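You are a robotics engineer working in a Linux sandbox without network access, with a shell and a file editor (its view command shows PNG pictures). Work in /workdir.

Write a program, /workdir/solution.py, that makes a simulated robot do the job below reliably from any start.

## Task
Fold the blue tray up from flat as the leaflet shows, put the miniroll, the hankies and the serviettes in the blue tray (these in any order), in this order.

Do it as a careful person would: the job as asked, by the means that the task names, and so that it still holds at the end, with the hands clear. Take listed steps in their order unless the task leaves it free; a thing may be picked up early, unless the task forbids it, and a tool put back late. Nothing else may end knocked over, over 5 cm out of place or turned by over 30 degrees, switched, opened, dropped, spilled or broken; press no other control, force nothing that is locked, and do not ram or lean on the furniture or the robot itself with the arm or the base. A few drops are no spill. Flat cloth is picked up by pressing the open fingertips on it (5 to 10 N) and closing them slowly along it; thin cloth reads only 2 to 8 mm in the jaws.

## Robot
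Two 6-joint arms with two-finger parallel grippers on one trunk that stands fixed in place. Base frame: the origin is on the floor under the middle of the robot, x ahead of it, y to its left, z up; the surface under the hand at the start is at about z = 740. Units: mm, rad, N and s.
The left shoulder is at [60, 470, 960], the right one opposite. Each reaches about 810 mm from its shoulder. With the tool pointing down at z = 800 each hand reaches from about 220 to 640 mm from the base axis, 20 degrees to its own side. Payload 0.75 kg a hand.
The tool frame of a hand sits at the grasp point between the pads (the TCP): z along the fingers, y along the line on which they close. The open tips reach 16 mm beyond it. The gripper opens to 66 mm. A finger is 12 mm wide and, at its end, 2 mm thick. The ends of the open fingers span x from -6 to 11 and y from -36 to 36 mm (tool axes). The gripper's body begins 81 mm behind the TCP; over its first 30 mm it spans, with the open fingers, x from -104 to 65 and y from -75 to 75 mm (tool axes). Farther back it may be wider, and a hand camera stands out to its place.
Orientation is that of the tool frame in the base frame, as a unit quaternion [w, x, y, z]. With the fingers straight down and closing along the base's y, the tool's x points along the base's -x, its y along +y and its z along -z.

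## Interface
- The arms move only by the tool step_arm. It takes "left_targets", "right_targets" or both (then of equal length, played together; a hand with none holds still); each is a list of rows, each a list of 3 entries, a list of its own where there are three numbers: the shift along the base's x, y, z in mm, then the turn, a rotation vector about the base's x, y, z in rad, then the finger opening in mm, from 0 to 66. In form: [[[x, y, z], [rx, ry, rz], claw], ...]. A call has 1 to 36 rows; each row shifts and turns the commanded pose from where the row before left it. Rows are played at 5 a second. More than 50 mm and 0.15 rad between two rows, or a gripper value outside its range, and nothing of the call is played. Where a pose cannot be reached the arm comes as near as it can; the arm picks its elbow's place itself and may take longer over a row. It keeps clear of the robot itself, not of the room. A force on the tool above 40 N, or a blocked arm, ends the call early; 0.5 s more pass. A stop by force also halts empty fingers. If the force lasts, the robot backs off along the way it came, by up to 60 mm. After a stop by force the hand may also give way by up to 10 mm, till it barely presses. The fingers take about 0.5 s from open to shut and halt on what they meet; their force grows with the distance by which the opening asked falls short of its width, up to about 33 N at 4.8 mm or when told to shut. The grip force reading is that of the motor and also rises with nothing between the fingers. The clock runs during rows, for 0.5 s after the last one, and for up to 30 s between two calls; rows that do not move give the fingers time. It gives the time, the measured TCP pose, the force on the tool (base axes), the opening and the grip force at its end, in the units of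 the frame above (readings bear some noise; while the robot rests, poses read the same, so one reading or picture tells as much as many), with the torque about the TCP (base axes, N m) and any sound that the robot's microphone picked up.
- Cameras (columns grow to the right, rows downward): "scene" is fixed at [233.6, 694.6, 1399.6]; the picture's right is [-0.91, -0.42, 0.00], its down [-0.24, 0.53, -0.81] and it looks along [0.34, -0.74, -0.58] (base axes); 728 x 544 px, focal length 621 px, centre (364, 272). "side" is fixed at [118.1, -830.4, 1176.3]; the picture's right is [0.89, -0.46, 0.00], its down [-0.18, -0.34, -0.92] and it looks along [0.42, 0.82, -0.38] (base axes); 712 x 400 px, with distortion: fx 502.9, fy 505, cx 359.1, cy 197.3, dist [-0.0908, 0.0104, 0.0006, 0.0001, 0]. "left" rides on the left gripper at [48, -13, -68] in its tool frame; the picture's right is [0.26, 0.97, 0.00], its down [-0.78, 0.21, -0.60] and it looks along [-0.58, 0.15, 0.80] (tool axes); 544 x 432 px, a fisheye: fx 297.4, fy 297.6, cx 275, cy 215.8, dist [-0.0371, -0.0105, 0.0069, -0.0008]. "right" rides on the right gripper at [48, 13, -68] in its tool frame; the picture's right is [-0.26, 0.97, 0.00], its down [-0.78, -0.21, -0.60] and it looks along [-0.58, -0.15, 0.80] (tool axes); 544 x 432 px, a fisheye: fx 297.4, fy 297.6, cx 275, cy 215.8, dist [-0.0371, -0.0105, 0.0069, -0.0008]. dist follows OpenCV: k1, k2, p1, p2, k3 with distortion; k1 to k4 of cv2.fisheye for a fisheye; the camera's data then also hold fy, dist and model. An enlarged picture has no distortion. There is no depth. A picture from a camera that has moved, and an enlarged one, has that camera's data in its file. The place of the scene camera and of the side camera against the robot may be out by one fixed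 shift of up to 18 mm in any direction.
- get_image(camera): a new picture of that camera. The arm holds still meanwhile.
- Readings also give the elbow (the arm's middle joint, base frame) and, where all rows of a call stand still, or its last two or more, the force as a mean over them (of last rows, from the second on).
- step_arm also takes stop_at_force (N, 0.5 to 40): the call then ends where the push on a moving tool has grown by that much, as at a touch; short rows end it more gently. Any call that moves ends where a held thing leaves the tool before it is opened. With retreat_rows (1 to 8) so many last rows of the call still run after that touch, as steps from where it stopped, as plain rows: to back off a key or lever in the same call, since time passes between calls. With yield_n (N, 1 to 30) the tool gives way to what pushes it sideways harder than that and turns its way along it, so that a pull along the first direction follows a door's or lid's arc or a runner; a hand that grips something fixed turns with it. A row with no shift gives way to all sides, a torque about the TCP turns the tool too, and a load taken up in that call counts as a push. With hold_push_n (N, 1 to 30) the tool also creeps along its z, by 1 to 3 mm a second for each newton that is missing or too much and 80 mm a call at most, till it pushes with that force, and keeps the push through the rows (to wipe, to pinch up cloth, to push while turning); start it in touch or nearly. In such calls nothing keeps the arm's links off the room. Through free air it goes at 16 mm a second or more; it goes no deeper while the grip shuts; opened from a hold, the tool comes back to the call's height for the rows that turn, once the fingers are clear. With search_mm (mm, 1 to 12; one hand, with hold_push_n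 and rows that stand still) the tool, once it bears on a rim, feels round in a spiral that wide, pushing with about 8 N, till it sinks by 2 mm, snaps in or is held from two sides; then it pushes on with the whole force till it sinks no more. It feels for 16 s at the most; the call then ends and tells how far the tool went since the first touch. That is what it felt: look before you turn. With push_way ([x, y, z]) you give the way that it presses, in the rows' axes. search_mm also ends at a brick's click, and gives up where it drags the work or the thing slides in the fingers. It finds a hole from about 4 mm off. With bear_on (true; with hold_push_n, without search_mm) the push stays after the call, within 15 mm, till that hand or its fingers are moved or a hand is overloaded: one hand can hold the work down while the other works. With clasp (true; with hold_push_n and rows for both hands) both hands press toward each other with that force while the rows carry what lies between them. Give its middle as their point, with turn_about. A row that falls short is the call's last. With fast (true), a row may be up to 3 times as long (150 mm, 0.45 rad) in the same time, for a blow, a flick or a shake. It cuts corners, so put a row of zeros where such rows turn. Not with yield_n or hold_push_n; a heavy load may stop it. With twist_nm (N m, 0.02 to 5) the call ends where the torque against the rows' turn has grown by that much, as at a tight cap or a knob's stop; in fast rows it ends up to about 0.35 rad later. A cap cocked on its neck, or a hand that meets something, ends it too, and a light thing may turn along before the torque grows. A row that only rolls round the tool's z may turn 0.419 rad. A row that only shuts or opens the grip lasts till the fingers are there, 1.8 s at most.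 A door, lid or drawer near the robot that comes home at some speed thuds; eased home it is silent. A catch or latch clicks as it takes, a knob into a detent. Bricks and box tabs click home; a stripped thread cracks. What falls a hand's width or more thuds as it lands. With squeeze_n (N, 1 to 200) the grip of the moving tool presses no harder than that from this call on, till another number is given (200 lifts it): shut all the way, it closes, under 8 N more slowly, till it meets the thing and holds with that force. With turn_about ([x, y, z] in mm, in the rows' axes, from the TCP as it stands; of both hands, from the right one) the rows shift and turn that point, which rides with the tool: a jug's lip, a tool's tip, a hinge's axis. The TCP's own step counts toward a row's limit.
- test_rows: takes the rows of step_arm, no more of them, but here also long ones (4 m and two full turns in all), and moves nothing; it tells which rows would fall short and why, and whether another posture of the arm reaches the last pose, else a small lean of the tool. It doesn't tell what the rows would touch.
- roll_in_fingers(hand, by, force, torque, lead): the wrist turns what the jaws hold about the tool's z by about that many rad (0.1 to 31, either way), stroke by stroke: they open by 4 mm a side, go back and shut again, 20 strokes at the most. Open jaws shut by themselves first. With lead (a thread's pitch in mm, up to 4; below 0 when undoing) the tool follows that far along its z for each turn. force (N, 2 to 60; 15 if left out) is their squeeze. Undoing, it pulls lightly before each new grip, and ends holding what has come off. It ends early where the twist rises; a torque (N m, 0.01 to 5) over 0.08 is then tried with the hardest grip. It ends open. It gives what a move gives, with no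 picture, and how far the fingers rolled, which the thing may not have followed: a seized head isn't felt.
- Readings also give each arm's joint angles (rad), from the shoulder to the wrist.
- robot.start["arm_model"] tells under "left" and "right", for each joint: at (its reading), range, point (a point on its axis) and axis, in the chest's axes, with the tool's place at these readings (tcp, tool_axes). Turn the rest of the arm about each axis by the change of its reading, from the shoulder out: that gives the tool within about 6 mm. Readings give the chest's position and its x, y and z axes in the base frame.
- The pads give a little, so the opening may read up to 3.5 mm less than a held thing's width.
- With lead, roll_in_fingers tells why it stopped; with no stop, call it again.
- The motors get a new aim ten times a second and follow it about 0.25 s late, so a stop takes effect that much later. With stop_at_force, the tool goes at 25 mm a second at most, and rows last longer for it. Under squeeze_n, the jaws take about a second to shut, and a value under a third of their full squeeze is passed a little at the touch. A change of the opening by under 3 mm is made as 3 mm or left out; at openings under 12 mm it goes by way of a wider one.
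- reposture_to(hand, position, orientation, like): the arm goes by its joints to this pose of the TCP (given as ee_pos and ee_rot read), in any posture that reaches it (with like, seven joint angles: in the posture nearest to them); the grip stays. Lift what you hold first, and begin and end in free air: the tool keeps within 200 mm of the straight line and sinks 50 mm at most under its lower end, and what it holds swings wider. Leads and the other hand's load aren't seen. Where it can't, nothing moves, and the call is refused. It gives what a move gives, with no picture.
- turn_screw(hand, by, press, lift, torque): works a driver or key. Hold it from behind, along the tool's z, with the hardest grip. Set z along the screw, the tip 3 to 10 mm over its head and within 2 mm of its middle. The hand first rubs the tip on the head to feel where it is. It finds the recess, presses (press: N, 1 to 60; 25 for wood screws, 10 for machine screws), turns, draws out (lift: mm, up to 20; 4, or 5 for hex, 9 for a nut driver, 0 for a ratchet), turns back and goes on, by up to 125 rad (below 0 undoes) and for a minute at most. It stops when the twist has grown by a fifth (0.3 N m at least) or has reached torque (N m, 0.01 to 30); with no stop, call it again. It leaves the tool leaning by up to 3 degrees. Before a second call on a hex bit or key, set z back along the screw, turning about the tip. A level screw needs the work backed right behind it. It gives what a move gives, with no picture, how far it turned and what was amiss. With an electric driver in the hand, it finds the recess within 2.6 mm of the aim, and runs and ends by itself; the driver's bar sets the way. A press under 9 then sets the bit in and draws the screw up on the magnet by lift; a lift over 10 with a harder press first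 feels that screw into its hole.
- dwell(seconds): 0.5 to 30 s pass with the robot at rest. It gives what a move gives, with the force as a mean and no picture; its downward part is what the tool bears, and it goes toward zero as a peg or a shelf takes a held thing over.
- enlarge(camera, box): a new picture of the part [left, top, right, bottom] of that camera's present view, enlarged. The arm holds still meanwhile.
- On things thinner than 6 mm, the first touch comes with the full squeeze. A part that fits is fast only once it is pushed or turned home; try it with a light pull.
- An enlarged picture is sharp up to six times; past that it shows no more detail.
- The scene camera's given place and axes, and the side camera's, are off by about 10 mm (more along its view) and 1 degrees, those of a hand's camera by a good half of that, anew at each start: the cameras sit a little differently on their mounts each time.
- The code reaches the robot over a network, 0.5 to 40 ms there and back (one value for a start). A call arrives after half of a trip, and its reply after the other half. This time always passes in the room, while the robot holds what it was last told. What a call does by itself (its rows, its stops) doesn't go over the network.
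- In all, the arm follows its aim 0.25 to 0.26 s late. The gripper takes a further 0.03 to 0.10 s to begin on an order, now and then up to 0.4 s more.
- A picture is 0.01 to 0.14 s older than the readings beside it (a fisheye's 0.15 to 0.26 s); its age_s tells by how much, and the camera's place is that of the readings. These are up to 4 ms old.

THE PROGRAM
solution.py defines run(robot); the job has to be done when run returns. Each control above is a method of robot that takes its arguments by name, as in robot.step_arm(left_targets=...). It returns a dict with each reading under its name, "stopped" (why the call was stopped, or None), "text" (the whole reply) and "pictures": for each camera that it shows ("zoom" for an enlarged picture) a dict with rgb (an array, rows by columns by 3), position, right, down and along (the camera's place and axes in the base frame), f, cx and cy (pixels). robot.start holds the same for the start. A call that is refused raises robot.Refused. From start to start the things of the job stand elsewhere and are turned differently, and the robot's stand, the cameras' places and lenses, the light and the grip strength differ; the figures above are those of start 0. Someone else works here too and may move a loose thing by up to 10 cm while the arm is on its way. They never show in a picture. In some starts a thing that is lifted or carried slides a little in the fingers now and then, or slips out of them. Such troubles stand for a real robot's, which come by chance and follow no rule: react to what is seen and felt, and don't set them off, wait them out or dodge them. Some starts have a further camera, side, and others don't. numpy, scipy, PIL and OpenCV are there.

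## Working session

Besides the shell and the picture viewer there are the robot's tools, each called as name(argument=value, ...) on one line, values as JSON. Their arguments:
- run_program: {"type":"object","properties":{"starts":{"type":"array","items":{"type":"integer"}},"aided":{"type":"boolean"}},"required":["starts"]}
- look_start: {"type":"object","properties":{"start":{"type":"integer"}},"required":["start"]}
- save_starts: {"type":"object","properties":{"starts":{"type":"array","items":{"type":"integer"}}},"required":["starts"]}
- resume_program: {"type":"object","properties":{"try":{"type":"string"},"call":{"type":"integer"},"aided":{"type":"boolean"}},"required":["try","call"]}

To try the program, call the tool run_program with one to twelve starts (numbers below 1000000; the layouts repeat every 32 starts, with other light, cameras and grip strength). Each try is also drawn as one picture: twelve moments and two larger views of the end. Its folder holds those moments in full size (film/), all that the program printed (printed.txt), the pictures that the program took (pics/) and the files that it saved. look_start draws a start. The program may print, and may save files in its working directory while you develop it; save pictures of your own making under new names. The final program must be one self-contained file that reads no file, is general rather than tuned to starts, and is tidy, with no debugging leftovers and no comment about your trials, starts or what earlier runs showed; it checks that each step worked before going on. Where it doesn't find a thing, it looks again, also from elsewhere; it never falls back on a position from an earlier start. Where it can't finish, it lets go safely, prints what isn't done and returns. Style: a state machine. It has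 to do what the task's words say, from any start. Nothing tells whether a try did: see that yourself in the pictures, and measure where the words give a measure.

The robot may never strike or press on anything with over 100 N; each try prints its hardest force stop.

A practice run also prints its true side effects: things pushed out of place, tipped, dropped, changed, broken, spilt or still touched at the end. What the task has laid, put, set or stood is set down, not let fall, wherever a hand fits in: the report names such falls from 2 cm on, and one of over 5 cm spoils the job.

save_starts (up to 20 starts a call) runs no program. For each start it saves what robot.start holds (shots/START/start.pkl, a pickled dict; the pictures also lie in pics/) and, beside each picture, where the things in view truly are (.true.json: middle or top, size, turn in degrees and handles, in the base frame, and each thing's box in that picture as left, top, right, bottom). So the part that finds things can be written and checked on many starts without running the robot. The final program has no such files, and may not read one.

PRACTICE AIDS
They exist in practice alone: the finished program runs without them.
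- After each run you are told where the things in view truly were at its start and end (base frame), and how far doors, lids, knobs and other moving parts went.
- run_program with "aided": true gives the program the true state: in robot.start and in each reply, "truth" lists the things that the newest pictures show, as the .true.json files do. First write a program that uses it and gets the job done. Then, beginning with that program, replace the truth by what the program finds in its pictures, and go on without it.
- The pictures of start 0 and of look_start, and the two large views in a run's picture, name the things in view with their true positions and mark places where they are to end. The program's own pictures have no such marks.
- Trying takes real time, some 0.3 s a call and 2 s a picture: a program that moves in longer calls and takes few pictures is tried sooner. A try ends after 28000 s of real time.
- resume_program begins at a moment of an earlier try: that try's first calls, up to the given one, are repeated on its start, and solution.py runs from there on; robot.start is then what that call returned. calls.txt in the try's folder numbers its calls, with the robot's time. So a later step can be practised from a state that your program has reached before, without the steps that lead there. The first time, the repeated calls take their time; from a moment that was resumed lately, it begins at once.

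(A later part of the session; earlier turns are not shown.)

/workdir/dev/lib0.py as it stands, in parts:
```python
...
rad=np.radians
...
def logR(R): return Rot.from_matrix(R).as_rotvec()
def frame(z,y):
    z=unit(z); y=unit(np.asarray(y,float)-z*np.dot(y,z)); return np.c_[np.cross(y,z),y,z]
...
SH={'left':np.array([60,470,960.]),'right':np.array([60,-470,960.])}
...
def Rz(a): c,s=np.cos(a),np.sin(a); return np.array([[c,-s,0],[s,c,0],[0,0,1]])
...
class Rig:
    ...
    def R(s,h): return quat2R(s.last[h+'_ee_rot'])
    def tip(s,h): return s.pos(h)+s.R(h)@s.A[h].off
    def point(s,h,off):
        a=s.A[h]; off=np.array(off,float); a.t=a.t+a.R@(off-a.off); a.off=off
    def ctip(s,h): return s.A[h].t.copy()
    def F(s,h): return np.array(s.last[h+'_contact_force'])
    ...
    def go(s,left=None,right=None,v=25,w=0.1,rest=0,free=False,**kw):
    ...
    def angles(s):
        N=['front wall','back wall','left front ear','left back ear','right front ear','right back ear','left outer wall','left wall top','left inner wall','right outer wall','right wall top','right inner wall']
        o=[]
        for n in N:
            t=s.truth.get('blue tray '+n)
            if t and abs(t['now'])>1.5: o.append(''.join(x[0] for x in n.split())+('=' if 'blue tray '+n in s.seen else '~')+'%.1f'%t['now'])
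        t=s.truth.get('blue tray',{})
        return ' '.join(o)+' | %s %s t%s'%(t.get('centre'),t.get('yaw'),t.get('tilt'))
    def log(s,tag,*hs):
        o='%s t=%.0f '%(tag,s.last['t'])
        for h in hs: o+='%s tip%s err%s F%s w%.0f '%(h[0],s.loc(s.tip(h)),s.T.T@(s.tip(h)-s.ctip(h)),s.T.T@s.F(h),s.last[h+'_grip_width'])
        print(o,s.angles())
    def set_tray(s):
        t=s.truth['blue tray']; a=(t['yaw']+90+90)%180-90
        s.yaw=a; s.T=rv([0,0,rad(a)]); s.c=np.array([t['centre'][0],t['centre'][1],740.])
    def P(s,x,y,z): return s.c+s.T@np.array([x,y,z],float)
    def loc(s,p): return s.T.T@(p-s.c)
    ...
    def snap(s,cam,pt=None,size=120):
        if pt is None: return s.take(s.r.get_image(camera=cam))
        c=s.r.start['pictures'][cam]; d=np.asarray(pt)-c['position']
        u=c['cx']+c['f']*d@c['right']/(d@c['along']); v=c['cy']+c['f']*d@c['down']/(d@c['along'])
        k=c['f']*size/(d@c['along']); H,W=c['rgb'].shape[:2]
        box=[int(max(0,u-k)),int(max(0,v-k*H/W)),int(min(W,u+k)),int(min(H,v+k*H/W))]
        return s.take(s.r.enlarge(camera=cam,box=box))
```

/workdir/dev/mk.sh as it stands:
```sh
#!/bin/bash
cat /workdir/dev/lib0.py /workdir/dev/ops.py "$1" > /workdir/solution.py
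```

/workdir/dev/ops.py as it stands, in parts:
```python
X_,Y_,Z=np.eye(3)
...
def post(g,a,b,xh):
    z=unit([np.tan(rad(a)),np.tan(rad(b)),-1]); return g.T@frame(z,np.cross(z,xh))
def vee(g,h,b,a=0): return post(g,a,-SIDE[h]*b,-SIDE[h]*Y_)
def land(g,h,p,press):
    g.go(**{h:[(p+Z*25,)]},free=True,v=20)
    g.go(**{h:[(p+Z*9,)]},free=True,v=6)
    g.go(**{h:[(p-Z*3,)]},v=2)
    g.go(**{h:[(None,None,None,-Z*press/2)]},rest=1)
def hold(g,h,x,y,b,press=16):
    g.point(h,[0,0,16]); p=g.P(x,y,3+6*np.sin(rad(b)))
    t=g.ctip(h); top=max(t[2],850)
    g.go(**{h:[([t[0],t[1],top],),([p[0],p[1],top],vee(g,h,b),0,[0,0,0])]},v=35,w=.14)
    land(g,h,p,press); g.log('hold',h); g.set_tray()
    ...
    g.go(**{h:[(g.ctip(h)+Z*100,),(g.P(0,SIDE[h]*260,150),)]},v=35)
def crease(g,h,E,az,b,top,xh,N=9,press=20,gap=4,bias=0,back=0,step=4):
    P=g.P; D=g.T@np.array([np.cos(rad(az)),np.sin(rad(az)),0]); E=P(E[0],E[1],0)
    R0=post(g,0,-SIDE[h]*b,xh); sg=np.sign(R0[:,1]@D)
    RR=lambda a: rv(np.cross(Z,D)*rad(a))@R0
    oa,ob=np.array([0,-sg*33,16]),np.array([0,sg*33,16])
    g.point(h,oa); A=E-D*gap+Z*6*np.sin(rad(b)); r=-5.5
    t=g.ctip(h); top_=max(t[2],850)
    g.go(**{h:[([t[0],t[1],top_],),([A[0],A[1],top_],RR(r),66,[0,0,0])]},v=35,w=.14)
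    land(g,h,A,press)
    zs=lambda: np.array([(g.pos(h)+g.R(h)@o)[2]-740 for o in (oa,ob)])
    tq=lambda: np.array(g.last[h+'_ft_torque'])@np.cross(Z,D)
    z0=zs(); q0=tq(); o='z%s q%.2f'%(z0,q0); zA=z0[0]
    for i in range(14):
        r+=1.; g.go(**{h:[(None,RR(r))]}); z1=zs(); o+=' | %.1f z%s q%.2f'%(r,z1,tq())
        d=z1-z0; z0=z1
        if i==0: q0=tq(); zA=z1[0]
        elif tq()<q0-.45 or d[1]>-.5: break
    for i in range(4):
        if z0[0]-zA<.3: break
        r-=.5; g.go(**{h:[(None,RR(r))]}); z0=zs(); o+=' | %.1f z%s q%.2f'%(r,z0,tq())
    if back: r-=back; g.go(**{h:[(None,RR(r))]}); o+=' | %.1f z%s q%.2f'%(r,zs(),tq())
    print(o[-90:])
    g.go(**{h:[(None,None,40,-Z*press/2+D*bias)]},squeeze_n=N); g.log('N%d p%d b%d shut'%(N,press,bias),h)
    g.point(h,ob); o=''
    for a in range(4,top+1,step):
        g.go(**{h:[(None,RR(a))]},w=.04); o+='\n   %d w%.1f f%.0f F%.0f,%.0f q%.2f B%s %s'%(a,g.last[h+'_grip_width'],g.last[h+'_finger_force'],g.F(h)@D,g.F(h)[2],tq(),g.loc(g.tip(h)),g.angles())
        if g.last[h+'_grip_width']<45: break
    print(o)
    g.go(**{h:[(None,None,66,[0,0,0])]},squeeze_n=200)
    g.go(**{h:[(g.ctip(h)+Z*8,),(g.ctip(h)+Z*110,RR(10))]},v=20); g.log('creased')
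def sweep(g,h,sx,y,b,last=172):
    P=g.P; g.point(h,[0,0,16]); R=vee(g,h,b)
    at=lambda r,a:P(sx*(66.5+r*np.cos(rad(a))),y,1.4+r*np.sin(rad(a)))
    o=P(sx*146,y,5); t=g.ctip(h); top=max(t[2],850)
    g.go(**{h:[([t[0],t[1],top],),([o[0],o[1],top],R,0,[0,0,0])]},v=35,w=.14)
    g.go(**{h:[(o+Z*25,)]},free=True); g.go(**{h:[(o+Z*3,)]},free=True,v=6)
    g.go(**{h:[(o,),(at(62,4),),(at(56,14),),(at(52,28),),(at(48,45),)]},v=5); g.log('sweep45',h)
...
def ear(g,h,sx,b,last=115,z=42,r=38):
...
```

run_program(starts=[0], aided=true)

```text
start 0: the program ran to its end; ended at 77 s after 53 calls; force stops 1, the hardest at 40 N; side effects: none; picture: runs/021_start0/film.png
truly, at the start (base frame, mm): blue tray middle [428.0, -38.0, 741.0], turned -92.0 degrees; miniroll middle [532.0, 359.0, 789.0], turned -37.0 degrees; blue tray inside top [432.0, -38.0, 743.0], turned -92.0 degrees; hankies middle [681.0, -271.0, 753.0], turned 89.0 degrees; serviettes middle [589.0, -413.0, 758.0], turned 93.0 degrees; blue tray left front ear middle [338.0, 101.0, 741.0], turned to 0.0 degrees (shut 90.0, open 0.0); blue tray right wall top middle [421.0, -212.0, 741.0], turned to 0.0 degrees (shut 90.0, open 0.0); blue tray right front ear middle [326.0, -168.0, 741.0], turned to 0.0 degrees (shut 90.0, open 0.0); blue tray right outer wall middle [422.0, -177.0, 741.0], turned to 0.0 degrees (shut 90.0, open 0.0); blue tray left wall top middle [436.0, 137.0, 741.0], turned to 0.0 degrees (shut 90.0, open 0.0); blue tray right inner wall middle [419.0, -247.0, 741.0], turned to 0.0 degrees (shut 90.0, open 0.0); blue tray left outer wall middle [434.0, 102.0, 741.0], turned to 0.0 degrees (shut 90.0, open 0.0); blue tray left inner wall middle [437.0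, 171.0, 741.0], turned to 0.0 degrees (shut 90.0, open 0.0); blue tray front wall middle [330.0, -33.0, 741.0], turned to 0.0 degrees (shut 90.0, open 0.0); blue tray right back ear middle [519.0, -176.0, 741.0], turned to 0.0 degrees (shut 90.0, open 0.0); blue tray left back ear middle [531.0, 93.0, 741.0], turned to 0.0 degrees (shut 90.0, open 0.0)
truly, at the end (base frame, mm): blue tray middle [428.0, -34.0, 742.0], turned -94.0 degrees; miniroll middle [532.0, 359.0, 789.0], turned -37.0 degrees; blue tray inside top [432.0, -34.0, 743.0], turned -94.0 degrees; hankies middle [681.0, -271.0, 753.0], turned 89.0 degrees; serviettes middle [589.0, -413.0, 758.0], turned 93.0 degrees; blue tray right inner wall middle [412.0, -241.0, 750.0], turned to 15.7 degrees (shut 90.0, open 0.0); blue tray right wall top middle [415.0, -208.0, 742.0], turned to -0.2 degrees (shut 90.0, open 0.0); blue tray right outer wall middle [418.0, -174.0, 742.0], turned to 0.0 degrees (shut 90.0, open 0.0); blue tray right front ear middle [322.0, -161.0, 742.0], turned to 0.3 degrees (shut 90.0, open 0.0); blue tray right back ear middle [514.0, -176.0, 742.0], turned to 0.1 degrees (shut 90.0, open 0.0); blue tray left inner wall middle [445.0, 175.0, 742.0], turned to -0.0 degrees (shut 90.0, open 0.0); blue tray left wall top middle [442.0, 140.0, 742.0], turned to -0.0 degrees (shut 90.0, open 0.0); blue tray left outer wall middle [439.0, 106.0, 742.0], turned to 0.0 degrees (shut 90.0, open 0.0); blue tray left front ear middle [342.0, 108.0, 742.0], turned to 0.2 degrees (shut 90.0, open 0.0); blue tray front wall middle [331.0, -26.0, 742.0], turned to 0.0 degrees (shut 90.0, open 0.0); blue tray back wall middle [526.0, -42.0, 742.0], turned to 0.0 degrees (shut 90.0, open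 0.0)
truly, parts that move: blue tray left front ear turns from 90 (shut) to 0 (open) degrees: 0 at the start, 0 to 0.2 on the way, 0.2 at the end; blue tray right wall top turns from 90 (shut) to 0 (open) degrees: 0 at the start, -0.4 to 1.2 on the way, -0.2 at the end; blue tray right front ear turns from 90 (shut) to 0 (open) degrees: 0 at the start, 0 to 0.4 on the way, 0.3 at the end; blue tray right outer wall turns from 90 (shut) to 0 (open) degrees: 0 at the start, -0.1 to 0.1 on the way, 0 at the end; blue tray left wall top turns from 90 (shut) to 0 (open) degrees: 0 at the start, 0 to 0 on the way, -0 at the end; blue tray right inner wall turns from 90 (shut) to 0 (open) degrees: 0 at the start, 0 to 42 on the way, 15.7 at the end; blue tray left outer wall turns from 90 (shut) to 0 (open) degrees: 0 at the start, 0 to 0.3 on the way, 0 at the end; blue tray left inner wall turns from 90 (shut) to 0 (open) degrees: 0 at the start, 0 to 0 on the way, -0 at the end
2.2] q0.78 | -1.5 z[-0.6  1.7] q-0.99 | -2.0 z[-1.   1.6] q-0.58 | -2.4 z[-0.9  2.2] q0.80
N15 p26 b3 shut t=19 r tip[-138.7  -72.5   -1.3] err[-4.2 -2.5  1.3] F[-9.6 -1.9 21.8] w54   | [426.0, -37.0, 742.0] -93.0 t0
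   !! stopped in row 2 (right hand): the force on the tool passed its limit at 40 N (the readings are from after the stop); the commanded pose is now the measured one

   4 w52.7 f16 F-13,30 q-1.07 B[-71.7 -69.2   2. ] fw=5.6 | [428.0, -38.0, 742.0] -94.0 t0
   8 w54.2 f0 F4,2 q0.17 B[-70.1 -68.2   1.8]  | [431.0, -37.0, 742.0] -94.0 t0
   12 w39.1 f0 F-5,2 q-0.15 B[-66.6 -66.    2.9]  | [429.0, -37.0, 741.0] -94.0 t0
creased t=25   | [429.0, -37.0, 741.0] -94.0 t0
 z[0.8 4.4] q0.31 | -3.5 z[1.  3.8] q0.22 | -2.5 z[0.7 3.2] q-0.49 | -2.9 z[0.6 3.3] q0.66
N9 p20 b4 shut t=37 r tip[137.4 -76.    0.8] err[ 2.9 -1.   2.4] F[10.6  2.1 15. ] w61   | [430.0, -38.0, 741.0] -94.0 t0

   4 w44.6 f0 F-6,17 q-0.53 B[ 61.9 -77.5   2.3]  | [429.0, -38.0, 742.0] -94.0 t0
creased t=42   | [425.0, -34.0, 741.0] -95.0 t0
4.7] q0.87 | -3.5 z[-0.6  3.3] q0.80 | -2.5 z[-0.4  2.9] q-0.91 | -2.9 z[-0.6  2.8] q-0.34
N9 p20 b0 shut t=64 r tip[   0.7 -243.7   -0.7] err[0.7 0.3 2.3] F[-2.5 -1.1 21.4] w61   | [426.0, -36.0, 742.0] -95.0 t0

   4 w60.5 f9 F-6,26 q-0.89 B[   0.7 -177.2    2.3] riw=7.8 | [426.0, -36.0, 742.0] -95.0 t0
   8 w60.5 f8 F-7,26 q-0.89 B[   0.5 -177.3    1.8] riw=11.3 | [426.0, -36.0, 742.0] -95.0 t0
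   12 w60.1 f8 F-8,26 q-0.89 B[   0.3 -176.9    1.4] riw=14.6 | [426.0, -36.0, 742.0] -95.0 t0
   16 w60.1 f8 F-8,26 q-0.83 B[  -0.3 -177.     1.2] riw=18.4 | [426.0, -36.0, 742.0] -95.0 t0
   20 w59.8 f7 F-9,27 q-0.75 B[  -0.1 -177.1    0.9] riw=22.6 | [426.0, -36.0, 742.0] -95.0 t0
   24 w59.8 f6 F-8,27 q-0.75 B[  -0.6 -177.     0.4] riw=26.6 | [426.0, -36.0, 742.0] -95.0 t0
   28 w59.5 f7 F-10,27 q-0.66 B[  -0.5 -176.9    0.2] riw=30.2 | [426.0, -36.0, 742.0] -95.0 t0
   32 w59.5 f6 F-10,28 q-0.59 B[  -0.7 -177.1   -0.3] riw=34.3 | [426.0, -36.0, 742.0] -95.0 t0
   36 w58.6 f7 F-12,27 q-0.53 B[  -0.1 -177.8   -0.9] riw=38.2 | [426.0, -36.0, 742.0] -95.0 t0
   40 w58.6 f7 F-12,27 q-0.45 B[  -0.4 -177.6   -1.1] riw=42.0 | [426.0, -36.0, 742.0] -95.0 t0
creased t=77  riw=15.7 | [428.0, -34.0, 742.0] -94.0 t0
```

```bash
cd /workdir; python3 - <<'E'
s=open('dev/ops.py').read()
s=s.replace("r+=1.; g.go","r+=.6; g.go").replace("r=-5.5\n","r=-4.6\n")
s=s.replace("if g.last[h+'_grip_width']<45: break","if g.last[h+'_grip_width']<50: break")
open('dev/ops.py','w').write(s)
E
cat > dev/e8.py <<'E'
def run(robot):
    g=Rig(robot); g.set_tray()
    g.go(left=[(g.P(0,260,200),)])
    crease(g,'right',(-130.5,-70),0,3,40,Y_,N=5,press=22,bias=0); g.set_tray()
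    crease(g,'right',(130.5,-75),180,14,40,Y_,N=13,press=27,bias=2); g.set_tray()
E
dev/mk.sh dev/e8.py
```

```text
(no output)
```

run_program(starts=[0], aided=true)

```text
start 0: the program ran to its end; ended at 45 s after 28 calls; force stops 0; side effects: none; picture: runs/022_start0/film.png
truly, at the start (base frame, mm): blue tray middle [428.0, -38.0, 741.0], turned -92.0 degrees; miniroll middle [532.0, 359.0, 789.0], turned -37.0 degrees; blue tray inside top [432.0, -38.0, 743.0], turned -92.0 degrees; hankies middle [681.0, -271.0, 753.0], turned 89.0 degrees; serviettes middle [589.0, -413.0, 758.0], turned 93.0 degrees; blue tray left front ear middle [338.0, 101.0, 741.0], turned to 0.0 degrees (shut 90.0, open 0.0); blue tray right wall top middle [421.0, -212.0, 741.0], turned to 0.0 degrees (shut 90.0, open 0.0); blue tray right front ear middle [326.0, -168.0, 741.0], turned to 0.0 degrees (shut 90.0, open 0.0); blue tray right outer wall middle [422.0, -177.0, 741.0], turned to 0.0 degrees (shut 90.0, open 0.0); blue tray left wall top middle [436.0, 137.0, 741.0], turned to 0.0 degrees (shut 90.0, open 0.0); blue tray right inner wall middle [419.0, -247.0, 741.0], turned to 0.0 degrees (shut 90.0, open 0.0); blue tray left outer wall middle [434.0, 102.0, 741.0], turned to 0.0 degrees (shut 90.0, open 0.0); blue tray left inner wall middle [437.0, 171.0, 741.0], turned to 0.0 degrees (shut 90.0, open 0.0); blue tray front wall middle [330.0, -33.0, 741.0], turned to 0.0 degrees (shut 90.0, open 0.0); blue tray right back ear middle [519.0, -176.0, 741.0], turned to 0.0 degrees (shut 90.0, open 0.0); blue tray left back ear middle [531.0, 93.0, 741.0], turned to 0.0 degrees (shut 90.0, open 0.0)
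truly, at the end (base frame, mm): blue tray middle [403.0, -41.0, 741.0], turned -92.0 degrees; miniroll middle [532.0, 359.0, 789.0], turned -37.0 degrees; blue tray inside top [407.0, -42.0, 743.0], turned -92.0 degrees; hankies middle [681.0, -271.0, 753.0], turned 89.0 degrees; serviettes middle [589.0, -413.0, 758.0], turned 93.0 degrees; blue tray right back ear middle [496.0, -179.0, 742.0], turned to 0.1 degrees (shut 90.0, open 0.0); blue tray back wall middle [501.0, -44.0, 742.0], turned to 0.0 degrees (shut 90.0, open 0.0); blue tray right outer wall middle [400.0, -181.0, 742.0], turned to 0.0 degrees (shut 90.0, open 0.0); blue tray right wall top middle [399.0, -216.0, 742.0], turned to -0.0 degrees (shut 90.0, open 0.0); blue tray left inner wall middle [409.0, 168.0, 742.0], turned to -0.0 degrees (shut 90.0, open 0.0); blue tray right inner wall middle [398.0, -251.0, 742.0], turned to -0.0 degrees (shut 90.0, open 0.0); blue tray left wall top middle [408.0, 133.0, 742.0], turned to -0.0 degrees (shut 90.0, open 0.0); blue tray left back ear middle [504.0, 91.0, 742.0], turned to 0.4 degrees (shut 90.0, open 0.0); blue tray left outer wall middle [407.0, 99.0, 742.0], turned to 0.2 degrees (shut 90.0, open 0.0); blue tray right front ear middle [303.0, -174.0, 742.0], turned to 0.1 degrees (shut 90.0, open 0.0); blue tray front wall middle [305.0, -39.0, 742.0], turned to 0.2 degrees (shut 90.0, open 0.0)
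truly, parts that move: blue tray left front ear turns from 90 (shut) to 0 (open) degrees: 0 at the start, 0 to 0 on the way, 0 at the end; blue tray right wall top turns from 90 (shut) to 0 (open) degrees: 0 at the start, 0 to 0 on the way, -0 at the end; blue tray right front ear turns from 90 (shut) to 0 (open) degrees: 0 at the start, 0 to 0.1 on the way, 0.1 at the end; blue tray right outer wall turns from 90 (shut) to 0 (open) degrees: 0 at the start, 0 to 0.1 on the way, 0 at the end; blue tray left wall top turns from 90 (shut) to 0 (open) degrees: 0 at the start, 0 to 0 on the way, -0 at the end; blue tray right inner wall turns from 90 (shut) to 0 (open) degrees: 0 at the start, 0 to 0 on the way, -0 at the end; blue tray left outer wall turns from 90 (shut) to 0 (open) degrees: 0 at the start, 0 to 0.3 on the way, 0.2 at the end; blue tray left inner wall turns from 90 (shut) to 0 (open) degrees: 0 at the start, 0 to 0 on the way, -0 at the end
.  4.] q0.73 | -3.4 z[-1.3  3. ] q0.69 | -2.8 z[-1.1  2.2] q0.63 | -2.2 z[-1.2  1.7] q0.22
N5 p22 b0 shut t=21 r tip[-134.7  -71.2   -1.3] err[-0.2 -1.2  1.4] F[-4.3 -2.1 27.2] w60   | [426.0, -37.0, 742.0] -93.0 t0

   4 w60.5 f7 F-4,22 q-0.95 B[-68.6 -70.1   1.7] fw=6.4 | [426.0, -37.0, 742.0] -93.0 t0
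   8 w60.5 f7 F-3,22 q-0.96 B[-68.3 -70.    1.5] fw=9.5 | [426.0, -37.0, 742.0] -93.0 t0
   12 w41.9 f0 F-1,20 q-0.46 B[-60.5 -75.1  -0.8]  | [425.0, -38.0, 742.0] -93.0 t0
creased t=28   | [426.0, -37.0, 741.0] -92.0 t0
z[0.5 5. ] q0.80 | -4.0 z[0.6 4.3] q0.49 | -3.4 z[0.6 3.7] q0.46 | -2.8 z[0.6 3.3] q0.25
N13 p27 b2 shut t=40 r tip[125.7 -73.   -0.4] err[-8.8  2.   1.2] F[ 6.5  3.5 22.8] w42   | [409.0, -40.0, 742.0] -91.0 t0

   4 w40.3 f0 F-5,22 q-0.75 B[ 59.1 -74.4   2.4]  | [408.0, -40.0, 742.0] -91.0 t0
creased t=45   | [403.0, -41.0, 741.0] -92.0 t0
```

```bash
cd /workdir; python3 - <<'E'
s=open('dev/ops.py').read()
s=s.replace("bias=0,back=0,step=4):","bias=0,back=0,step=4,psi=0):")
s=s.replace("R0=post(g,0,-SIDE[h]*b,xh); sg","Dl=g.T.T@D; xx=np.array(xh)*np.cos(rad(psi))-Dl*np.sin(rad(psi)); R0=g.T@frame(xx*np.tan(rad(b))-Z,np.cross(-Z,xx)); sg")
s=s.replace("oa,ob=np.array([0,-sg*33,16]),np.array([0,sg*33,16])","oa,ob=np.array([-6,-sg*33,16]),np.array([-6,sg*33,16])")
s=s.replace("A=E-D*gap+Z*6*np.sin(rad(b))","A=E-D*gap")
s=s.replace("""        if i==0: q0=tq(); zA=z1[0]
        elif tq()<q0-.45 or d[1]>-.5: break""","""        if i==0: q0=tq(); zA=z1[0]
        elif tq()<-.05 or z1[0]>zA+.4: break""")
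s=s.replace("if z0[0]-zA<.3: break","if z0[0]-zA<.45: break")
s=s.replace("o+='\\n   %d w%.1f f%.0f F%.0f,%.0f q%.2f B%s %s'%(a,g.last[h+'_grip_width'],g.last[h+'_finger_force'],g.F(h)@D,g.F(h)[2],tq(),g.loc(g.tip(h)),g.angles())",
 "o+='\\n   %.1f w%.1f f%.0f F%.0f,%.0f %s'%(np.degrees(logR(g.R(h)@R0.T)@np.cross(Z,D)),g.last[h+'_grip_width'],g.last[h+'_finger_force'],g.F(h)@D,g.F(h)[2],g.angles().split('|')[0])")
open('dev/ops.py','w').write(s)
E
cat > dev/e8.py <<'E'
def run(robot):
    g=Rig(robot); g.set_tray()
    g.go(left=[(g.P(0,260,200),)])
    crease(g,'right',(-130.5,-70),0,8,40,Y_,N=9,press=22,psi=12); g.set_tray()
    crease(g,'right',(130.5,-75),180,14,40,Y_,N=9,press=26,psi=12); g.set_tray()
E
dev/mk.sh dev/e8.py
```

```text
(no output)
```

run_program(starts=[0], aided=true)

```text
start 0: the program ran to its end; ended at 48 s after 27 calls; force stops 0; side effects: none; picture: runs/023_start0/film.png
truly, at the start (base frame, mm): blue tray middle [428.0, -38.0, 741.0], turned -92.0 degrees; miniroll middle [532.0, 359.0, 789.0], turned -37.0 degrees; blue tray inside top [432.0, -38.0, 743.0], turned -92.0 degrees; hankies middle [681.0, -271.0, 753.0], turned 89.0 degrees; serviettes middle [589.0, -413.0, 758.0], turned 93.0 degrees; blue tray left front ear middle [338.0, 101.0, 741.0], turned to 0.0 degrees (shut 90.0, open 0.0); blue tray right wall top middle [421.0, -212.0, 741.0], turned to 0.0 degrees (shut 90.0, open 0.0); blue tray right front ear middle [326.0, -168.0, 741.0], turned to 0.0 degrees (shut 90.0, open 0.0); blue tray right outer wall middle [422.0, -177.0, 741.0], turned to 0.0 degrees (shut 90.0, open 0.0); blue tray left wall top middle [436.0, 137.0, 741.0], turned to 0.0 degrees (shut 90.0, open 0.0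); blue tray right inner wall middle [419.0, -247.0, 741.0], turned to 0.0 degrees (shut 90.0, open 0.0); blue tray left outer wall middle [434.0, 102.0, 741.0], turned to 0.0 degrees (shut 90.0, open 0.0); blue tray left inner wall middle [437.0, 171.0, 741.0], turned to 0.0 degrees (shut 90.0, open 0.0); blue tray front wall middle [330.0, -33.0, 741.0], turned to 0.0 degrees (shut 90.0, open 0.0); blue tray right back ear middle [519.0, -176.0, 741.0], turned to 0.0 degrees (shut 90.0, open 0.0); blue tray left back ear middle [531.0, 93.0, 741.0], turned to 0.0 degrees (shut 90.0, open 0.0)
truly, at the end (base frame, mm): blue tray middle [431.0, -36.0, 741.0], turned -93.0 degrees; miniroll middle [532.0, 359.0, 789.0], turned -37.0 degrees; blue tray inside top [435.0, -36.0, 743.0], turned -93.0 degrees; hankies middle [681.0, -271.0, 753.0], turned 89.0 degrees; serviettes middle [589.0, -413.0, 758.0], turned 93.0 degrees; blue tray back wall middle [529.0, -40.0, 742.0], turned to 0.1 degrees (shut 90.0, open 0.0); blue tray right back ear middle [521.0, -175.0, 742.0], turned to 0.1 degrees (shut 90.0, open 0.0); blue tray right outer wall middle [424.0, -175.0, 742.0], turned to 0.1 degrees (shut 90.0, open 0.0); blue tray right wall top middle [423.0, -210.0, 742.0], turned to 0.0 degrees (shut 90.0, open 0.0); blue tray right inner wall middle [421.0, -245.0, 742.0], turned to -0.0 degrees (shut 90.0, open 0.0); blue tray left inner wall middle [441.0, 173.0, 742.0], turned to -0.0 degrees (shut 90.0, open 0.0); blue tray left wall top middle [440.0, 139.0, 742.0], turned to -0.1 degrees (shut 90.0, open 0.0); blue tray left back ear middle [534.0, 94.0, 742.0], turned to 0.2 degrees (shut 90.0, open 0.0); blue tray front wall middle [333.0, -31.0, 742.0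], turned to 0.0 degrees (shut 90.0, open 0.0); blue tray right front ear middle [328.0, -166.0, 742.0], turned to 0.1 degrees (shut 90.0, open 0.0); blue tray left outer wall middle [438.0, 104.0, 742.0], turned to 0.3 degrees (shut 90.0, open 0.0)
truly, parts that move: blue tray left front ear turns from 90 (shut) to 0 (open) degrees: 0 at the start, 0 to 0.2 on the way, 0.2 at the end; blue tray right wall top turns from 90 (shut) to 0 (open) degrees: 0 at the start, 0 to 0 on the way, 0 at the end; blue tray right front ear turns from 90 (shut) to 0 (open) degrees: 0 at the start, 0 to 0.1 on the way, 0.1 at the end; blue tray right outer wall turns from 90 (shut) to 0 (open) degrees: 0 at the start, 0 to 0.2 on the way, 0.1 at the end; blue tray left wall top turns from 90 (shut) to 0 (open) degrees: 0 at the start, -0.1 to 0 on the way, -0.1 at the end; blue tray right inner wall turns from 90 (shut) to 0 (open) degrees: 0 at the start, 0 to 0 on the way, -0 at the end; blue tray left outer wall turns from 90 (shut) to 0 (open) degrees: 0 at the start, 0 to 0.3 on the way, 0.3 at the end; blue tray left inner wall turns from 90 (shut) to 0 (open) degrees: 0 at the start, 0 to 0 on the way, -0 at the end
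 3.3] q0.78 | -3.4 z[-1.5  2.2] q0.70 | -2.8 z[-1.5  1.6] q0.60 | -2.2 z[-1.6  1.2] q-0.38
N9 p22 b0 shut t=21 r tip[-132.   -71.5   -1.6] err[ 2.5 -1.5  1.4] F[-4.9 -3.3 24.5] w59   | [428.0, -37.0, 742.0] -92.0 t0

   3.9 w47.4 f2 F1,18  
creased t=26   | [431.0, -36.0, 741.0] -93.0 t0
 3.2] q0.56 | -3.4 z[-0.9  2.3] q0.58 | -2.8 z[-0.8  2. ] q0.24 | -2.2 z[-0.8  1.7] q-0.36
N9 p26 b0 shut t=42 r tip[132.8 -75.3  -1. ] err[-1.7 -0.3  2. ] F[-0.9 -1.4 20.5] w60   | [432.0, -37.0, 742.0] -93.0 t0

   4.2 w46.2 f1 F6,24  
creased t=48   | [431.0, -36.0, 741.0] -93.0 t0
```

```bash
cd /workdir; python3 - <<'E'
s=open('dev/ops.py').read()
s=s.replace("""    land(g,h,A,press)
    zs=""","""    land(g,h,A,0); t0=g.tip(h); o=''
    for i in range(6):
        left=gap+3-(g.tip(h)-t0)@D; o+=' %.1f/%.0f'%(left,g.F(h)[2])
        if left<.7: break
        g.go(**{h:[(g.ctip(h)+D*(left+2),)]},v=3)
    t=g.tip(h); t[2]=g.ctip(h)[2]; print('slide',o,g.loc(t),g.loc(g.ctip(h)))
    g.go(**{h:[(t+D*2,),(None,None,None,-Z*press/2)]},rest=1)
    zs=""")
s=s.replace("oa,ob=np.array([-6,-sg*33,16]),np.array([-6,sg*33,16])","oa,ob=np.array([-4,-sg*33,16]),np.array([-4,sg*33,16])")
open('dev/ops.py','w').write(s)
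E
cat > dev/e8.py <<'E'
def run(robot):
    g=Rig(robot); g.set_tray()
    g.go(left=[(g.P(0,260,200),)])
    crease(g,'right',(-130.5,-60),0,0,40,Y_,N=9,press=22); g.set_tray()
    crease(g,'right',(130.5,-75),180,14,40,Y_,N=9,press=26); g.set_tray()
E
dev/mk.sh dev/e8.py
```

```text
(no output)
```

run_program(starts=[0], aided=true)

```text
start 0: the program ran to its end; ended at 56 s after 35 calls; force stops 0; side effects: none; picture: runs/024_start0/film.png
truly, at the start (base frame, mm): blue tray middle [428.0, -38.0, 741.0], turned -92.0 degrees; miniroll middle [532.0, 359.0, 789.0], turned -37.0 degrees; blue tray inside top [432.0, -38.0, 743.0], turned -92.0 degrees; hankies middle [681.0, -271.0, 753.0], turned 89.0 degrees; serviettes middle [589.0, -413.0, 758.0], turned 93.0 degrees; blue tray left front ear middle [338.0, 101.0, 741.0], turned to 0.0 degrees (shut 90.0, open 0.0); blue tray right wall top middle [421.0, -212.0, 741.0], turned to 0.0 degrees (shut 90.0, open 0.0); blue tray right front ear middle [326.0, -168.0, 741.0], turned to 0.0 degrees (shut 90.0, open 0.0); blue tray right outer wall middle [422.0, -177.0, 741.0], turned to 0.0 degrees (shut 90.0, open 0.0); blue tray left wall top middle [436.0, 137.0, 741.0], turned to 0.0 degrees (shut 90.0, open 0.0); blue tray right inner wall middle [419.0, -247.0, 741.0], turned to 0.0 degrees (shut 90.0, open 0.0); blue tray left outer wall middle [434.0, 102.0, 741.0], turned to 0.0 degrees (shut 90.0, open 0.0); blue tray left inner wall middle [437.0, 171.0, 741.0], turned to 0.0 degrees (shut 90.0, open 0.0); blue tray front wall middle [330.0, -33.0, 741.0], turned to 0.0 degrees (shut 90.0, open 0.0); blue tray right back ear middle [519.0, -176.0, 741.0], turned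 to 0.0 degrees (shut 90.0, open 0.0); blue tray left back ear middle [531.0, 93.0, 741.0], turned to 0.0 degrees (shut 90.0, open 0.0)
truly, at the end (base frame, mm): blue tray middle [421.0, -37.0, 741.0], turned -95.0 degrees; miniroll middle [532.0, 359.0, 789.0], turned -37.0 degrees; blue tray inside top [425.0, -37.0, 743.0], turned -95.0 degrees; hankies middle [681.0, -271.0, 753.0], turned 89.0 degrees; serviettes middle [589.0, -413.0, 758.0], turned 93.0 degrees; blue tray back wall middle [519.0, -45.0, 742.0], turned to 0.3 degrees (shut 90.0, open 0.0); blue tray right back ear middle [506.0, -180.0, 742.0], turned to 0.3 degrees (shut 90.0, open 0.0); blue tray right outer wall middle [409.0, -176.0, 742.0], turned to 0.0 degrees (shut 90.0, open 0.0); blue tray right wall top middle [406.0, -211.0, 742.0], turned to 0.0 degrees (shut 90.0, open 0.0); blue tray left inner wall middle [439.0, 172.0, 742.0], turned to -0.0 degrees (shut 90.0, open 0.0); blue tray right inner wall middle [403.0, -245.0, 742.0], turned to 0.0 degrees (shut 90.0, open 0.0); blue tray left wall top middle [436.0, 137.0, 742.0], turned to -0.1 degrees (shut 90.0, open 0.0); blue tray left back ear middle [529.0, 89.0, 742.0], turned to 0.2 degrees (shut 90.0, open 0.0); blue tray front wall middle [323.0, -28.0, 742.0], turned to 0.2 degrees (shut 90.0, open 0.0); blue tray left outer wall middle [433.0, 103.0, 742.0], turned to 0.3 degrees (shut 90.0, open 0.0); blue tray right front ear middle [313.0, -163.0, 742.0], turned to 0.1 degrees (shut 90.0, open 0.0)
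truly, parts that move: blue tray left front ear turns from 90 (shut) to 0 (open) degrees: 0 at the start, 0 to 0 on the way, -0 at the end; blue tray right wall top turns from 90 (shut) to 0 (open) degrees: 0 at the start, 0 to 0 on the way, 0 at the end; blue tray right front ear turns from 90 (shut) to 0 (open) degrees: 0 at the start, 0 to 0.1 on the way, 0.1 at the end; blue tray right outer wall turns from 90 (shut) to 0 (open) degrees: 0 at the start, 0 to 0.6 on the way, 0 at the end; blue tray left wall top turns from 90 (shut) to 0 (open) degrees: 0 at the start, -0.1 to 0 on the way, -0.1 at the end; blue tray right inner wall turns from 90 (shut) to 0 (open) degrees: 0 at the start, 0 to 0 on the way, 0 at the end; blue tray left outer wall turns from 90 (shut) to 0 (open) degrees: 0 at the start, 0 to 0.4 on the way, 0.3 at the end; blue tray left inner wall turns from 90 (shut) to 0 (open) degrees: 0 at the start, 0 to 0 on the way, -0 at the end
slide  7.0/11 -1.1/4 [-128.1  -60.4   -3. ] [-125.5  -60.    -3. ]
 3.7] q1.03 | -4.0 z[-1.5  3. ] q0.71 | -3.4 z[-1.1  2.6] q0.73 | -2.8 z[-1.2  1.7] q-0.19
N9 p22 b0 shut t=23 r tip[-127.4  -60.6   -1.3] err[-1.3 -0.2  1.7] F[-5.1 -5.3 27.8] w66   | [431.0, -37.0, 742.0] -92.0 t0

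   4.2 w65.1 f8 F-6,24 fw=7.1 
   8.4 w65.1 f7 F-5,23 fw=11.6 
   12.3 w53.0 f0 F0,20  
   15.3 w40.9 f0 F-0,17  
creased t=31   | [430.0, -38.0, 741.0] -92.0 t0
slide  7.0/8 1.0/-2 -7.4/-1 [122.2 -70.9  -3. ] [122.5 -75.   -3. ]
 3.4] q0.60 | -3.4 z[-0.5  3. ] q0.56 | -2.8 z[-0.6  2.4] q0.54 | -2.2 z[-0.3  2. ] q-0.59
N9 p26 b0 shut t=50 r tip[118.1 -73.3  -0.6] err[-2.1 -2.3  2.4] F[-2.  -1.1 21.3] w64   | [420.0, -38.0, 742.0] -95.0 t0

   4.4 w52.4 f2 F8,28  
   7.5 w41.9 f2 F1,26  
creased t=56   | [421.0, -37.0, 741.0] -95.0 t0
```

```bash
cd /workdir; python3 - <<'E'
s=open('dev/ops.py').read()
a=s.index("    g.go(**{h:[(None,None,40,-Z*press/2+D*bias)]}"); b=s.index("    g.go(**{h:[(None,None,66,[0,0,0])]},squeeze_n=200)")
s=s[:a]+'''    g.point(h,ob)
    for k,tp in enumerate(top):
        g.go(**{h:[(None,None,45)]},squeeze_n=N); g.log('N%d p%d b%d shut'%(N,press,bias),h)
        g.go(**{h:[(None,RR(r+2),None,-Z*press/2+D*bias)]},w=.02); o=''
        for a in range(4,tp+1,step):
            g.go(**{h:[(None,RR(a))]},w=.05); o+='\\n   %.1f w%.1f f%.0f F%.0f,%.0f %s'%(np.degrees(logR(g.R(h)@R0.T)@np.cross(Z,D)),g.last[h+'_grip_width'],g.last[h+'_finger_force'],g.F(h)@D,g.F(h)[2],g.angles().split('|')[0])
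            if g.last[h+'_grip_width']<54: break
        print(o)
        if k==len(top)-1: break
        g.go(**{h:[(None,None,None,-Z*press/2),(None,None,66)]},rest=1)
        g.go(**{h:[(None,RR(r+3))]},w=.06); g.go(**{h:[(None,RR(r+.3))]},w=.02); g.log('back',h)
'''+s[b:]
open('dev/ops.py','w').write(s)
E
cat > dev/e8.py <<'E'
def run(robot):
    g=Rig(robot); g.set_tray()
    g.go(left=[(g.P(0,260,200),)])
    crease(g,'right',(-130.5,-60),0,0,(24,40),Y_,N=15,press=20,bias=3); g.set_tray()
    crease(g,'right',(130.5,-75),180,14,(24,40),Y_,N=15,press=24,bias=6); g.set_tray()
E
dev/mk.sh dev/e8.py
```

```text
(no output)
```

run_program(starts=[0], aided=true)

```text
start 0: the program ran to its end; ended at 82 s after 61 calls; force stops 0; side effects: none; picture: runs/025_start0/film.png
truly, at the start (base frame, mm): blue tray middle [428.0, -38.0, 741.0], turned -92.0 degrees; miniroll middle [532.0, 359.0, 789.0], turned -37.0 degrees; blue tray inside top [432.0, -38.0, 743.0], turned -92.0 degrees; hankies middle [681.0, -271.0, 753.0], turned 89.0 degrees; serviettes middle [589.0, -413.0, 758.0], turned 93.0 degrees; blue tray left front ear middle [338.0, 101.0, 741.0], turned to 0.0 degrees (shut 90.0, open 0.0); blue tray right wall top middle [421.0, -212.0, 741.0], turned to 0.0 degrees (shut 90.0, open 0.0); blue tray right front ear middle [326.0, -168.0, 741.0], turned to 0.0 degrees (shut 90.0, open 0.0); blue tray right outer wall middle [422.0, -177.0, 741.0], turned to 0.0 degrees (shut 90.0, open 0.0); blue tray left wall top middle [436.0, 137.0, 741.0], turned to 0.0 degrees (shut 90.0, open 0.0); blue tray right inner wall middle [419.0, -247.0, 741.0], turned to 0.0 degrees (shut 90.0, open 0.0); blue tray left outer wall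 middle [434.0, 102.0, 741.0], turned to 0.0 degrees (shut 90.0, open 0.0); blue tray left inner wall middle [437.0, 171.0, 741.0], turned to 0.0 degrees (shut 90.0, open 0.0); blue tray front wall middle [330.0, -33.0, 741.0], turned to 0.0 degrees (shut 90.0, open 0.0); blue tray right back ear middle [519.0, -176.0, 741.0], turned to 0.0 degrees (shut 90.0, open 0.0); blue tray left back ear middle [531.0, 93.0, 741.0], turned to 0.0 degrees (shut 90.0, open 0.0)
truly, at the end (base frame, mm): blue tray middle [416.0, -32.0, 741.0], turned -94.0 degrees; miniroll middle [532.0, 359.0, 789.0], turned -37.0 degrees; blue tray inside top [420.0, -33.0, 743.0], turned -94.0 degrees; hankies middle [681.0, -271.0, 753.0], turned 89.0 degrees; serviettes middle [589.0, -413.0, 758.0], turned 93.0 degrees; blue tray back wall middle [514.0, -39.0, 742.0], turned to 0.0 degrees (shut 90.0, open 0.0); blue tray right back ear middle [504.0, -173.0, 742.0], turned to 0.3 degrees (shut 90.0, open 0.0); blue tray right outer wall middle [407.0, -172.0, 742.0], turned to 0.0 degrees (shut 90.0, open 0.0); blue tray right wall top middle [405.0, -207.0, 742.0], turned to -0.0 degrees (shut 90.0, open 0.0); blue tray left inner wall middle [430.0, 176.0, 742.0], turned to -0.1 degrees (shut 90.0, open 0.0); blue tray right inner wall middle [403.0, -241.0, 742.0], turned to -0.0 degrees (shut 90.0, open 0.0); blue tray left wall top middle [428.0, 142.0, 742.0], turned to -0.1 degrees (shut 90.0, open 0.0); blue tray left back ear middle [522.0, 96.0, 742.0], turned to 0.6 degrees (shut 90.0, open 0.0); blue tray left outer wall middle [426.0, 107.0, 742.0], turned to 0.1 degrees (shut 90.0, open 0.0); blue tray front wall middle [320.0, -26.0, 751.0], turned to 17.8 degrees (shut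 90.0, open 0.0); blue tray right front ear middle [313.0, -161.0, 751.0], turned to 0.1 degrees (shut 90.0, open 0.0)
truly, parts that move: blue tray left front ear turns from 90 (shut) to 0 (open) degrees: 0 at the start, 0 to 0 on the way, -0 at the end; blue tray right wall top turns from 90 (shut) to 0 (open) degrees: 0 at the start, 0 to 0 on the way, -0 at the end; blue tray right front ear turns from 90 (shut) to 0 (open) degrees: 0 at the start, 0 to 0.1 on the way, 0.1 at the end; blue tray right outer wall turns from 90 (shut) to 0 (open) degrees: 0 at the start, 0 to 0.7 on the way, 0 at the end; blue tray left wall top turns from 90 (shut) to 0 (open) degrees: 0 at the start, -0.1 to 0 on the way, -0.1 at the end; blue tray right inner wall turns from 90 (shut) to 0 (open) degrees: 0 at the start, 0 to 0 on the way, -0 at the end; blue tray left outer wall turns from 90 (shut) to 0 (open) degrees: 0 at the start, 0 to 0.5 on the way, 0.1 at the end; blue tray left inner wall turns from 90 (shut) to 0 (open) degrees: 0 at the start, -0.1 to 0 on the way, -0.1 at the end
slide  7.0/10 -0.4/4 [-126.4  -60.5   -3. ] [-125.5  -60.    -3. ]
 3.3] q0.80 | -3.4 z[-1.3  2.6] q0.69 | -2.8 z[-1.4  1.6] q0.25 | -2.2 z[-1.2  1.5] q-0.89
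N15 p20 b3 shut t=19 r tip[-59.2 -59.1   1.5] err[-0.7  1.4  2. ] F[-4.7 -5.  25.2] w65   | [432.0, -37.0, 742.0] -92.0 t0

   3.7 w65.1 f15 F-11,24 fw=6.5 
   7.3 w64.8 f15 F-12,25 fw=10.5 
   11.2 w64.8 f15 F-12,24 fw=14.6 
   14.9 w64.5 f14 F-15,26 fw=18.6 
   18.9 w64.5 f12 F-14,27 fw=22.8 
   22.9 w60.8 f15 F-14,27 fw=25.5 
back t=30 r tip[-61.6 -58.3   1.5] err[-3.2  2.2  2. ] F[ 3.6  8.  12.9] w66  fw=7.1 | [434.0, -36.0, 742.0] -92.0 t0
N15 p20 b3 shut t=36 r tip[-60.8 -59.    1.8] err[-2.3  1.5  2.3] F[ 4.8  9.8 11.2] w60  fw=7.1 | [433.0, -37.0, 742.0] -92.0 t1

   3.6 w60.1 f16 F-12,25 fw=11.8 
   7.5 w60.1 f15 F-13,24 fw=15.9 
   10.8 w60.1 f15 F-11,23 fw=19.2 
   14.6 w60.1 f15 F-12,23 fw=23.0 
   18.7 w60.1 f15 F-13,24 fw=27.1 
   22.2 w60.1 f15 F-12,24 fw=30.6 
   26.2 w59.5 f13 F-12,25 fw=34.7 
   29.8 w59.5 f14 F-13,25 fw=38.4 
   33.6 w59.5 f14 F-14,26 fw=42.2 
   37.8 w59.5 f14 F-16,28 fw=46.4 
creased t=49  fw=17.8 | [436.0, -35.0, 742.0] -90.0 t0
slide  7.0/9 3.1/-2 -7.3/-2 [120.3 -70.7  -3. ] [120.4 -75.   -3. ]
 3.3] q0.45 | -2.8 z[-0.7  2.6] q0.46 | -2.2 z[-0.6  1.9] q0.11 | -1.6 z[-0.5  1.8] q-0.74
N15 p24 b6 shut t=65 r tip[ 49.7 -73.8   1.6] err[-2.6 -3.1  2.8] F[-1.4 -0.8 22.4] w62  fw=17.8 | [424.0, -35.0, 742.0] -94.0 t0

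   2.6 w45.3 f0 F-12,22 fw=17.8 
back t=71 r tip[ 50.4 -73.9   1.7] err[-1.9 -3.2  2.8] F[-16.6 -10.3  29.8] w66  fw=17.8 | [420.0, -35.0, 742.0] -94.0 t0
N15 p24 b6 shut t=76 r tip[ 50.2 -72.7   1.8] err[-2.1 -2.   2.9] F[-7.7 -4.9 32.3] w59  fw=17.8 | [423.0, -34.0, 742.0] -94.0 t0

   2.0 w44.6 f0 F-11,24 fw=17.8 
creased t=82  fw=17.8 | [416.0, -32.0, 741.0] -94.0 t0
```

```bash
cd /workdir
cat >> dev/ops.py <<'E'
def drag(g,c,yaw,press=8):
    W={}; pts={}
    for h in SH:
        g.point(h,[0,0,16]); pts[h]=np.array([0,SIDE[h]*140,3.5]); p=g.P(*pts[h]); t=g.ctip(h)
        W[h]=[([t[0],t[1],max(t[2],850)],),([p[0],p[1],850],vee(g,h,10),0,[0,0,0]),(p+Z*25,)]
    g.go(**W,v=35,w=.14,free=True)
    g.go(**{h:[(g.P(*pts[h])+Z*9,)] for h in SH},free=True,v=6)
    g.go(**{h:[(g.P(*pts[h])-Z*3,)] for h in SH},v=2)
    g.go(**{h:[(None,None,None,-Z*press/2)] for h in SH},rest=1); g.log('drag0','left','right')
    T=Rz(rad(yaw)); goal={h:np.array([c[0],c[1],737])+T@pts[h] for h in SH}
    R={h:T@g.T.T@g.A[h].R for h in SH}
    g.go(**{h:[(goal[h],R[h])] for h in SH},v=6,w=.04); g.log('drag1','left','right')
    for i in range(3):
        e={h:(goal[h]-g.tip(h))*[1,1,0] for h in SH}
        if max(np.linalg.norm(x) for x in e.values())<4: break
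        g.go(**{h:[(g.ctip(h)+e[h],)] for h in SH},v=4); g.log('drag2','left','right')
    g.go(**{h:[(g.tip(h),None,None,[0,0,0]),(g.tip(h)+Z*12,),(g.tip(h)+Z*110,)] for h in SH},v=12); g.log('dragged'); g.set_tray()
E
python3 - <<'E'
s=open('/workdir/dev/ops.py').read()
s=s.replace("""    for i in range(6):
        left=gap+3-(g.tip(h)-t0)@D; o+=' %.1f/%.0f'%(left,g.F(h)[2])
        if left<.7: break
        g.go(**{h:[(g.ctip(h)+D*(left+2),)]},v=3)""","""    for i in range(7):
        left=gap+2-(g.tip(h)-t0)@D; o+=' %.1f/%.0f'%(left,g.F(h)[2])
        if left<.7: break
        g.go(**{h:[(g.ctip(h)+D*min(left+1,3 if i else 6),)]},v=3)""")
open('/workdir/dev/ops.py','w').write(s)
E
cat > dev/e8.py <<'E'
def run(robot):
    g=Rig(robot); g.set_tray()
    drag(g,(405,-45),0)
    g.go(left=[(g.P(0,260,200),)])
    crease(g,'right',(130.5,-85),180,0,(20,40),Y_,N=15,press=22,bias=5,step=8); g.set_tray()
    crease(g,'right',(-130.5,-50),0,0,(20,40),Y_,N=15,press=20,bias=3,step=8); g.set_tray()
    g.go(right=[(g.P(-100,-200,150),)])
    hold(g,'left',25,20,28)
    sweep(g,'right',-1,-60,18)
    g.snap('scene',g.P(0,0,0),250)
    g.go(left=[(None,None,None,[0,0,0]),(g.ctip('left')+Z*30,)],right=[(g.P(0,-200,150),)]); g.set_tray()
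    hold(g,'left',-28,10,22)
    sweep(g,'right',1,-75,22)
    g.snap('scene',g.P(0,0,0),250)
    ear(g,'right',-1,10); ear(g,'right',1,10)
    g.snap('side',g.P(0,0,0),250); g.snap('scene',g.P(0,0,0),250)
E
dev/mk.sh dev/e8.py
```

```text
(no output)
```

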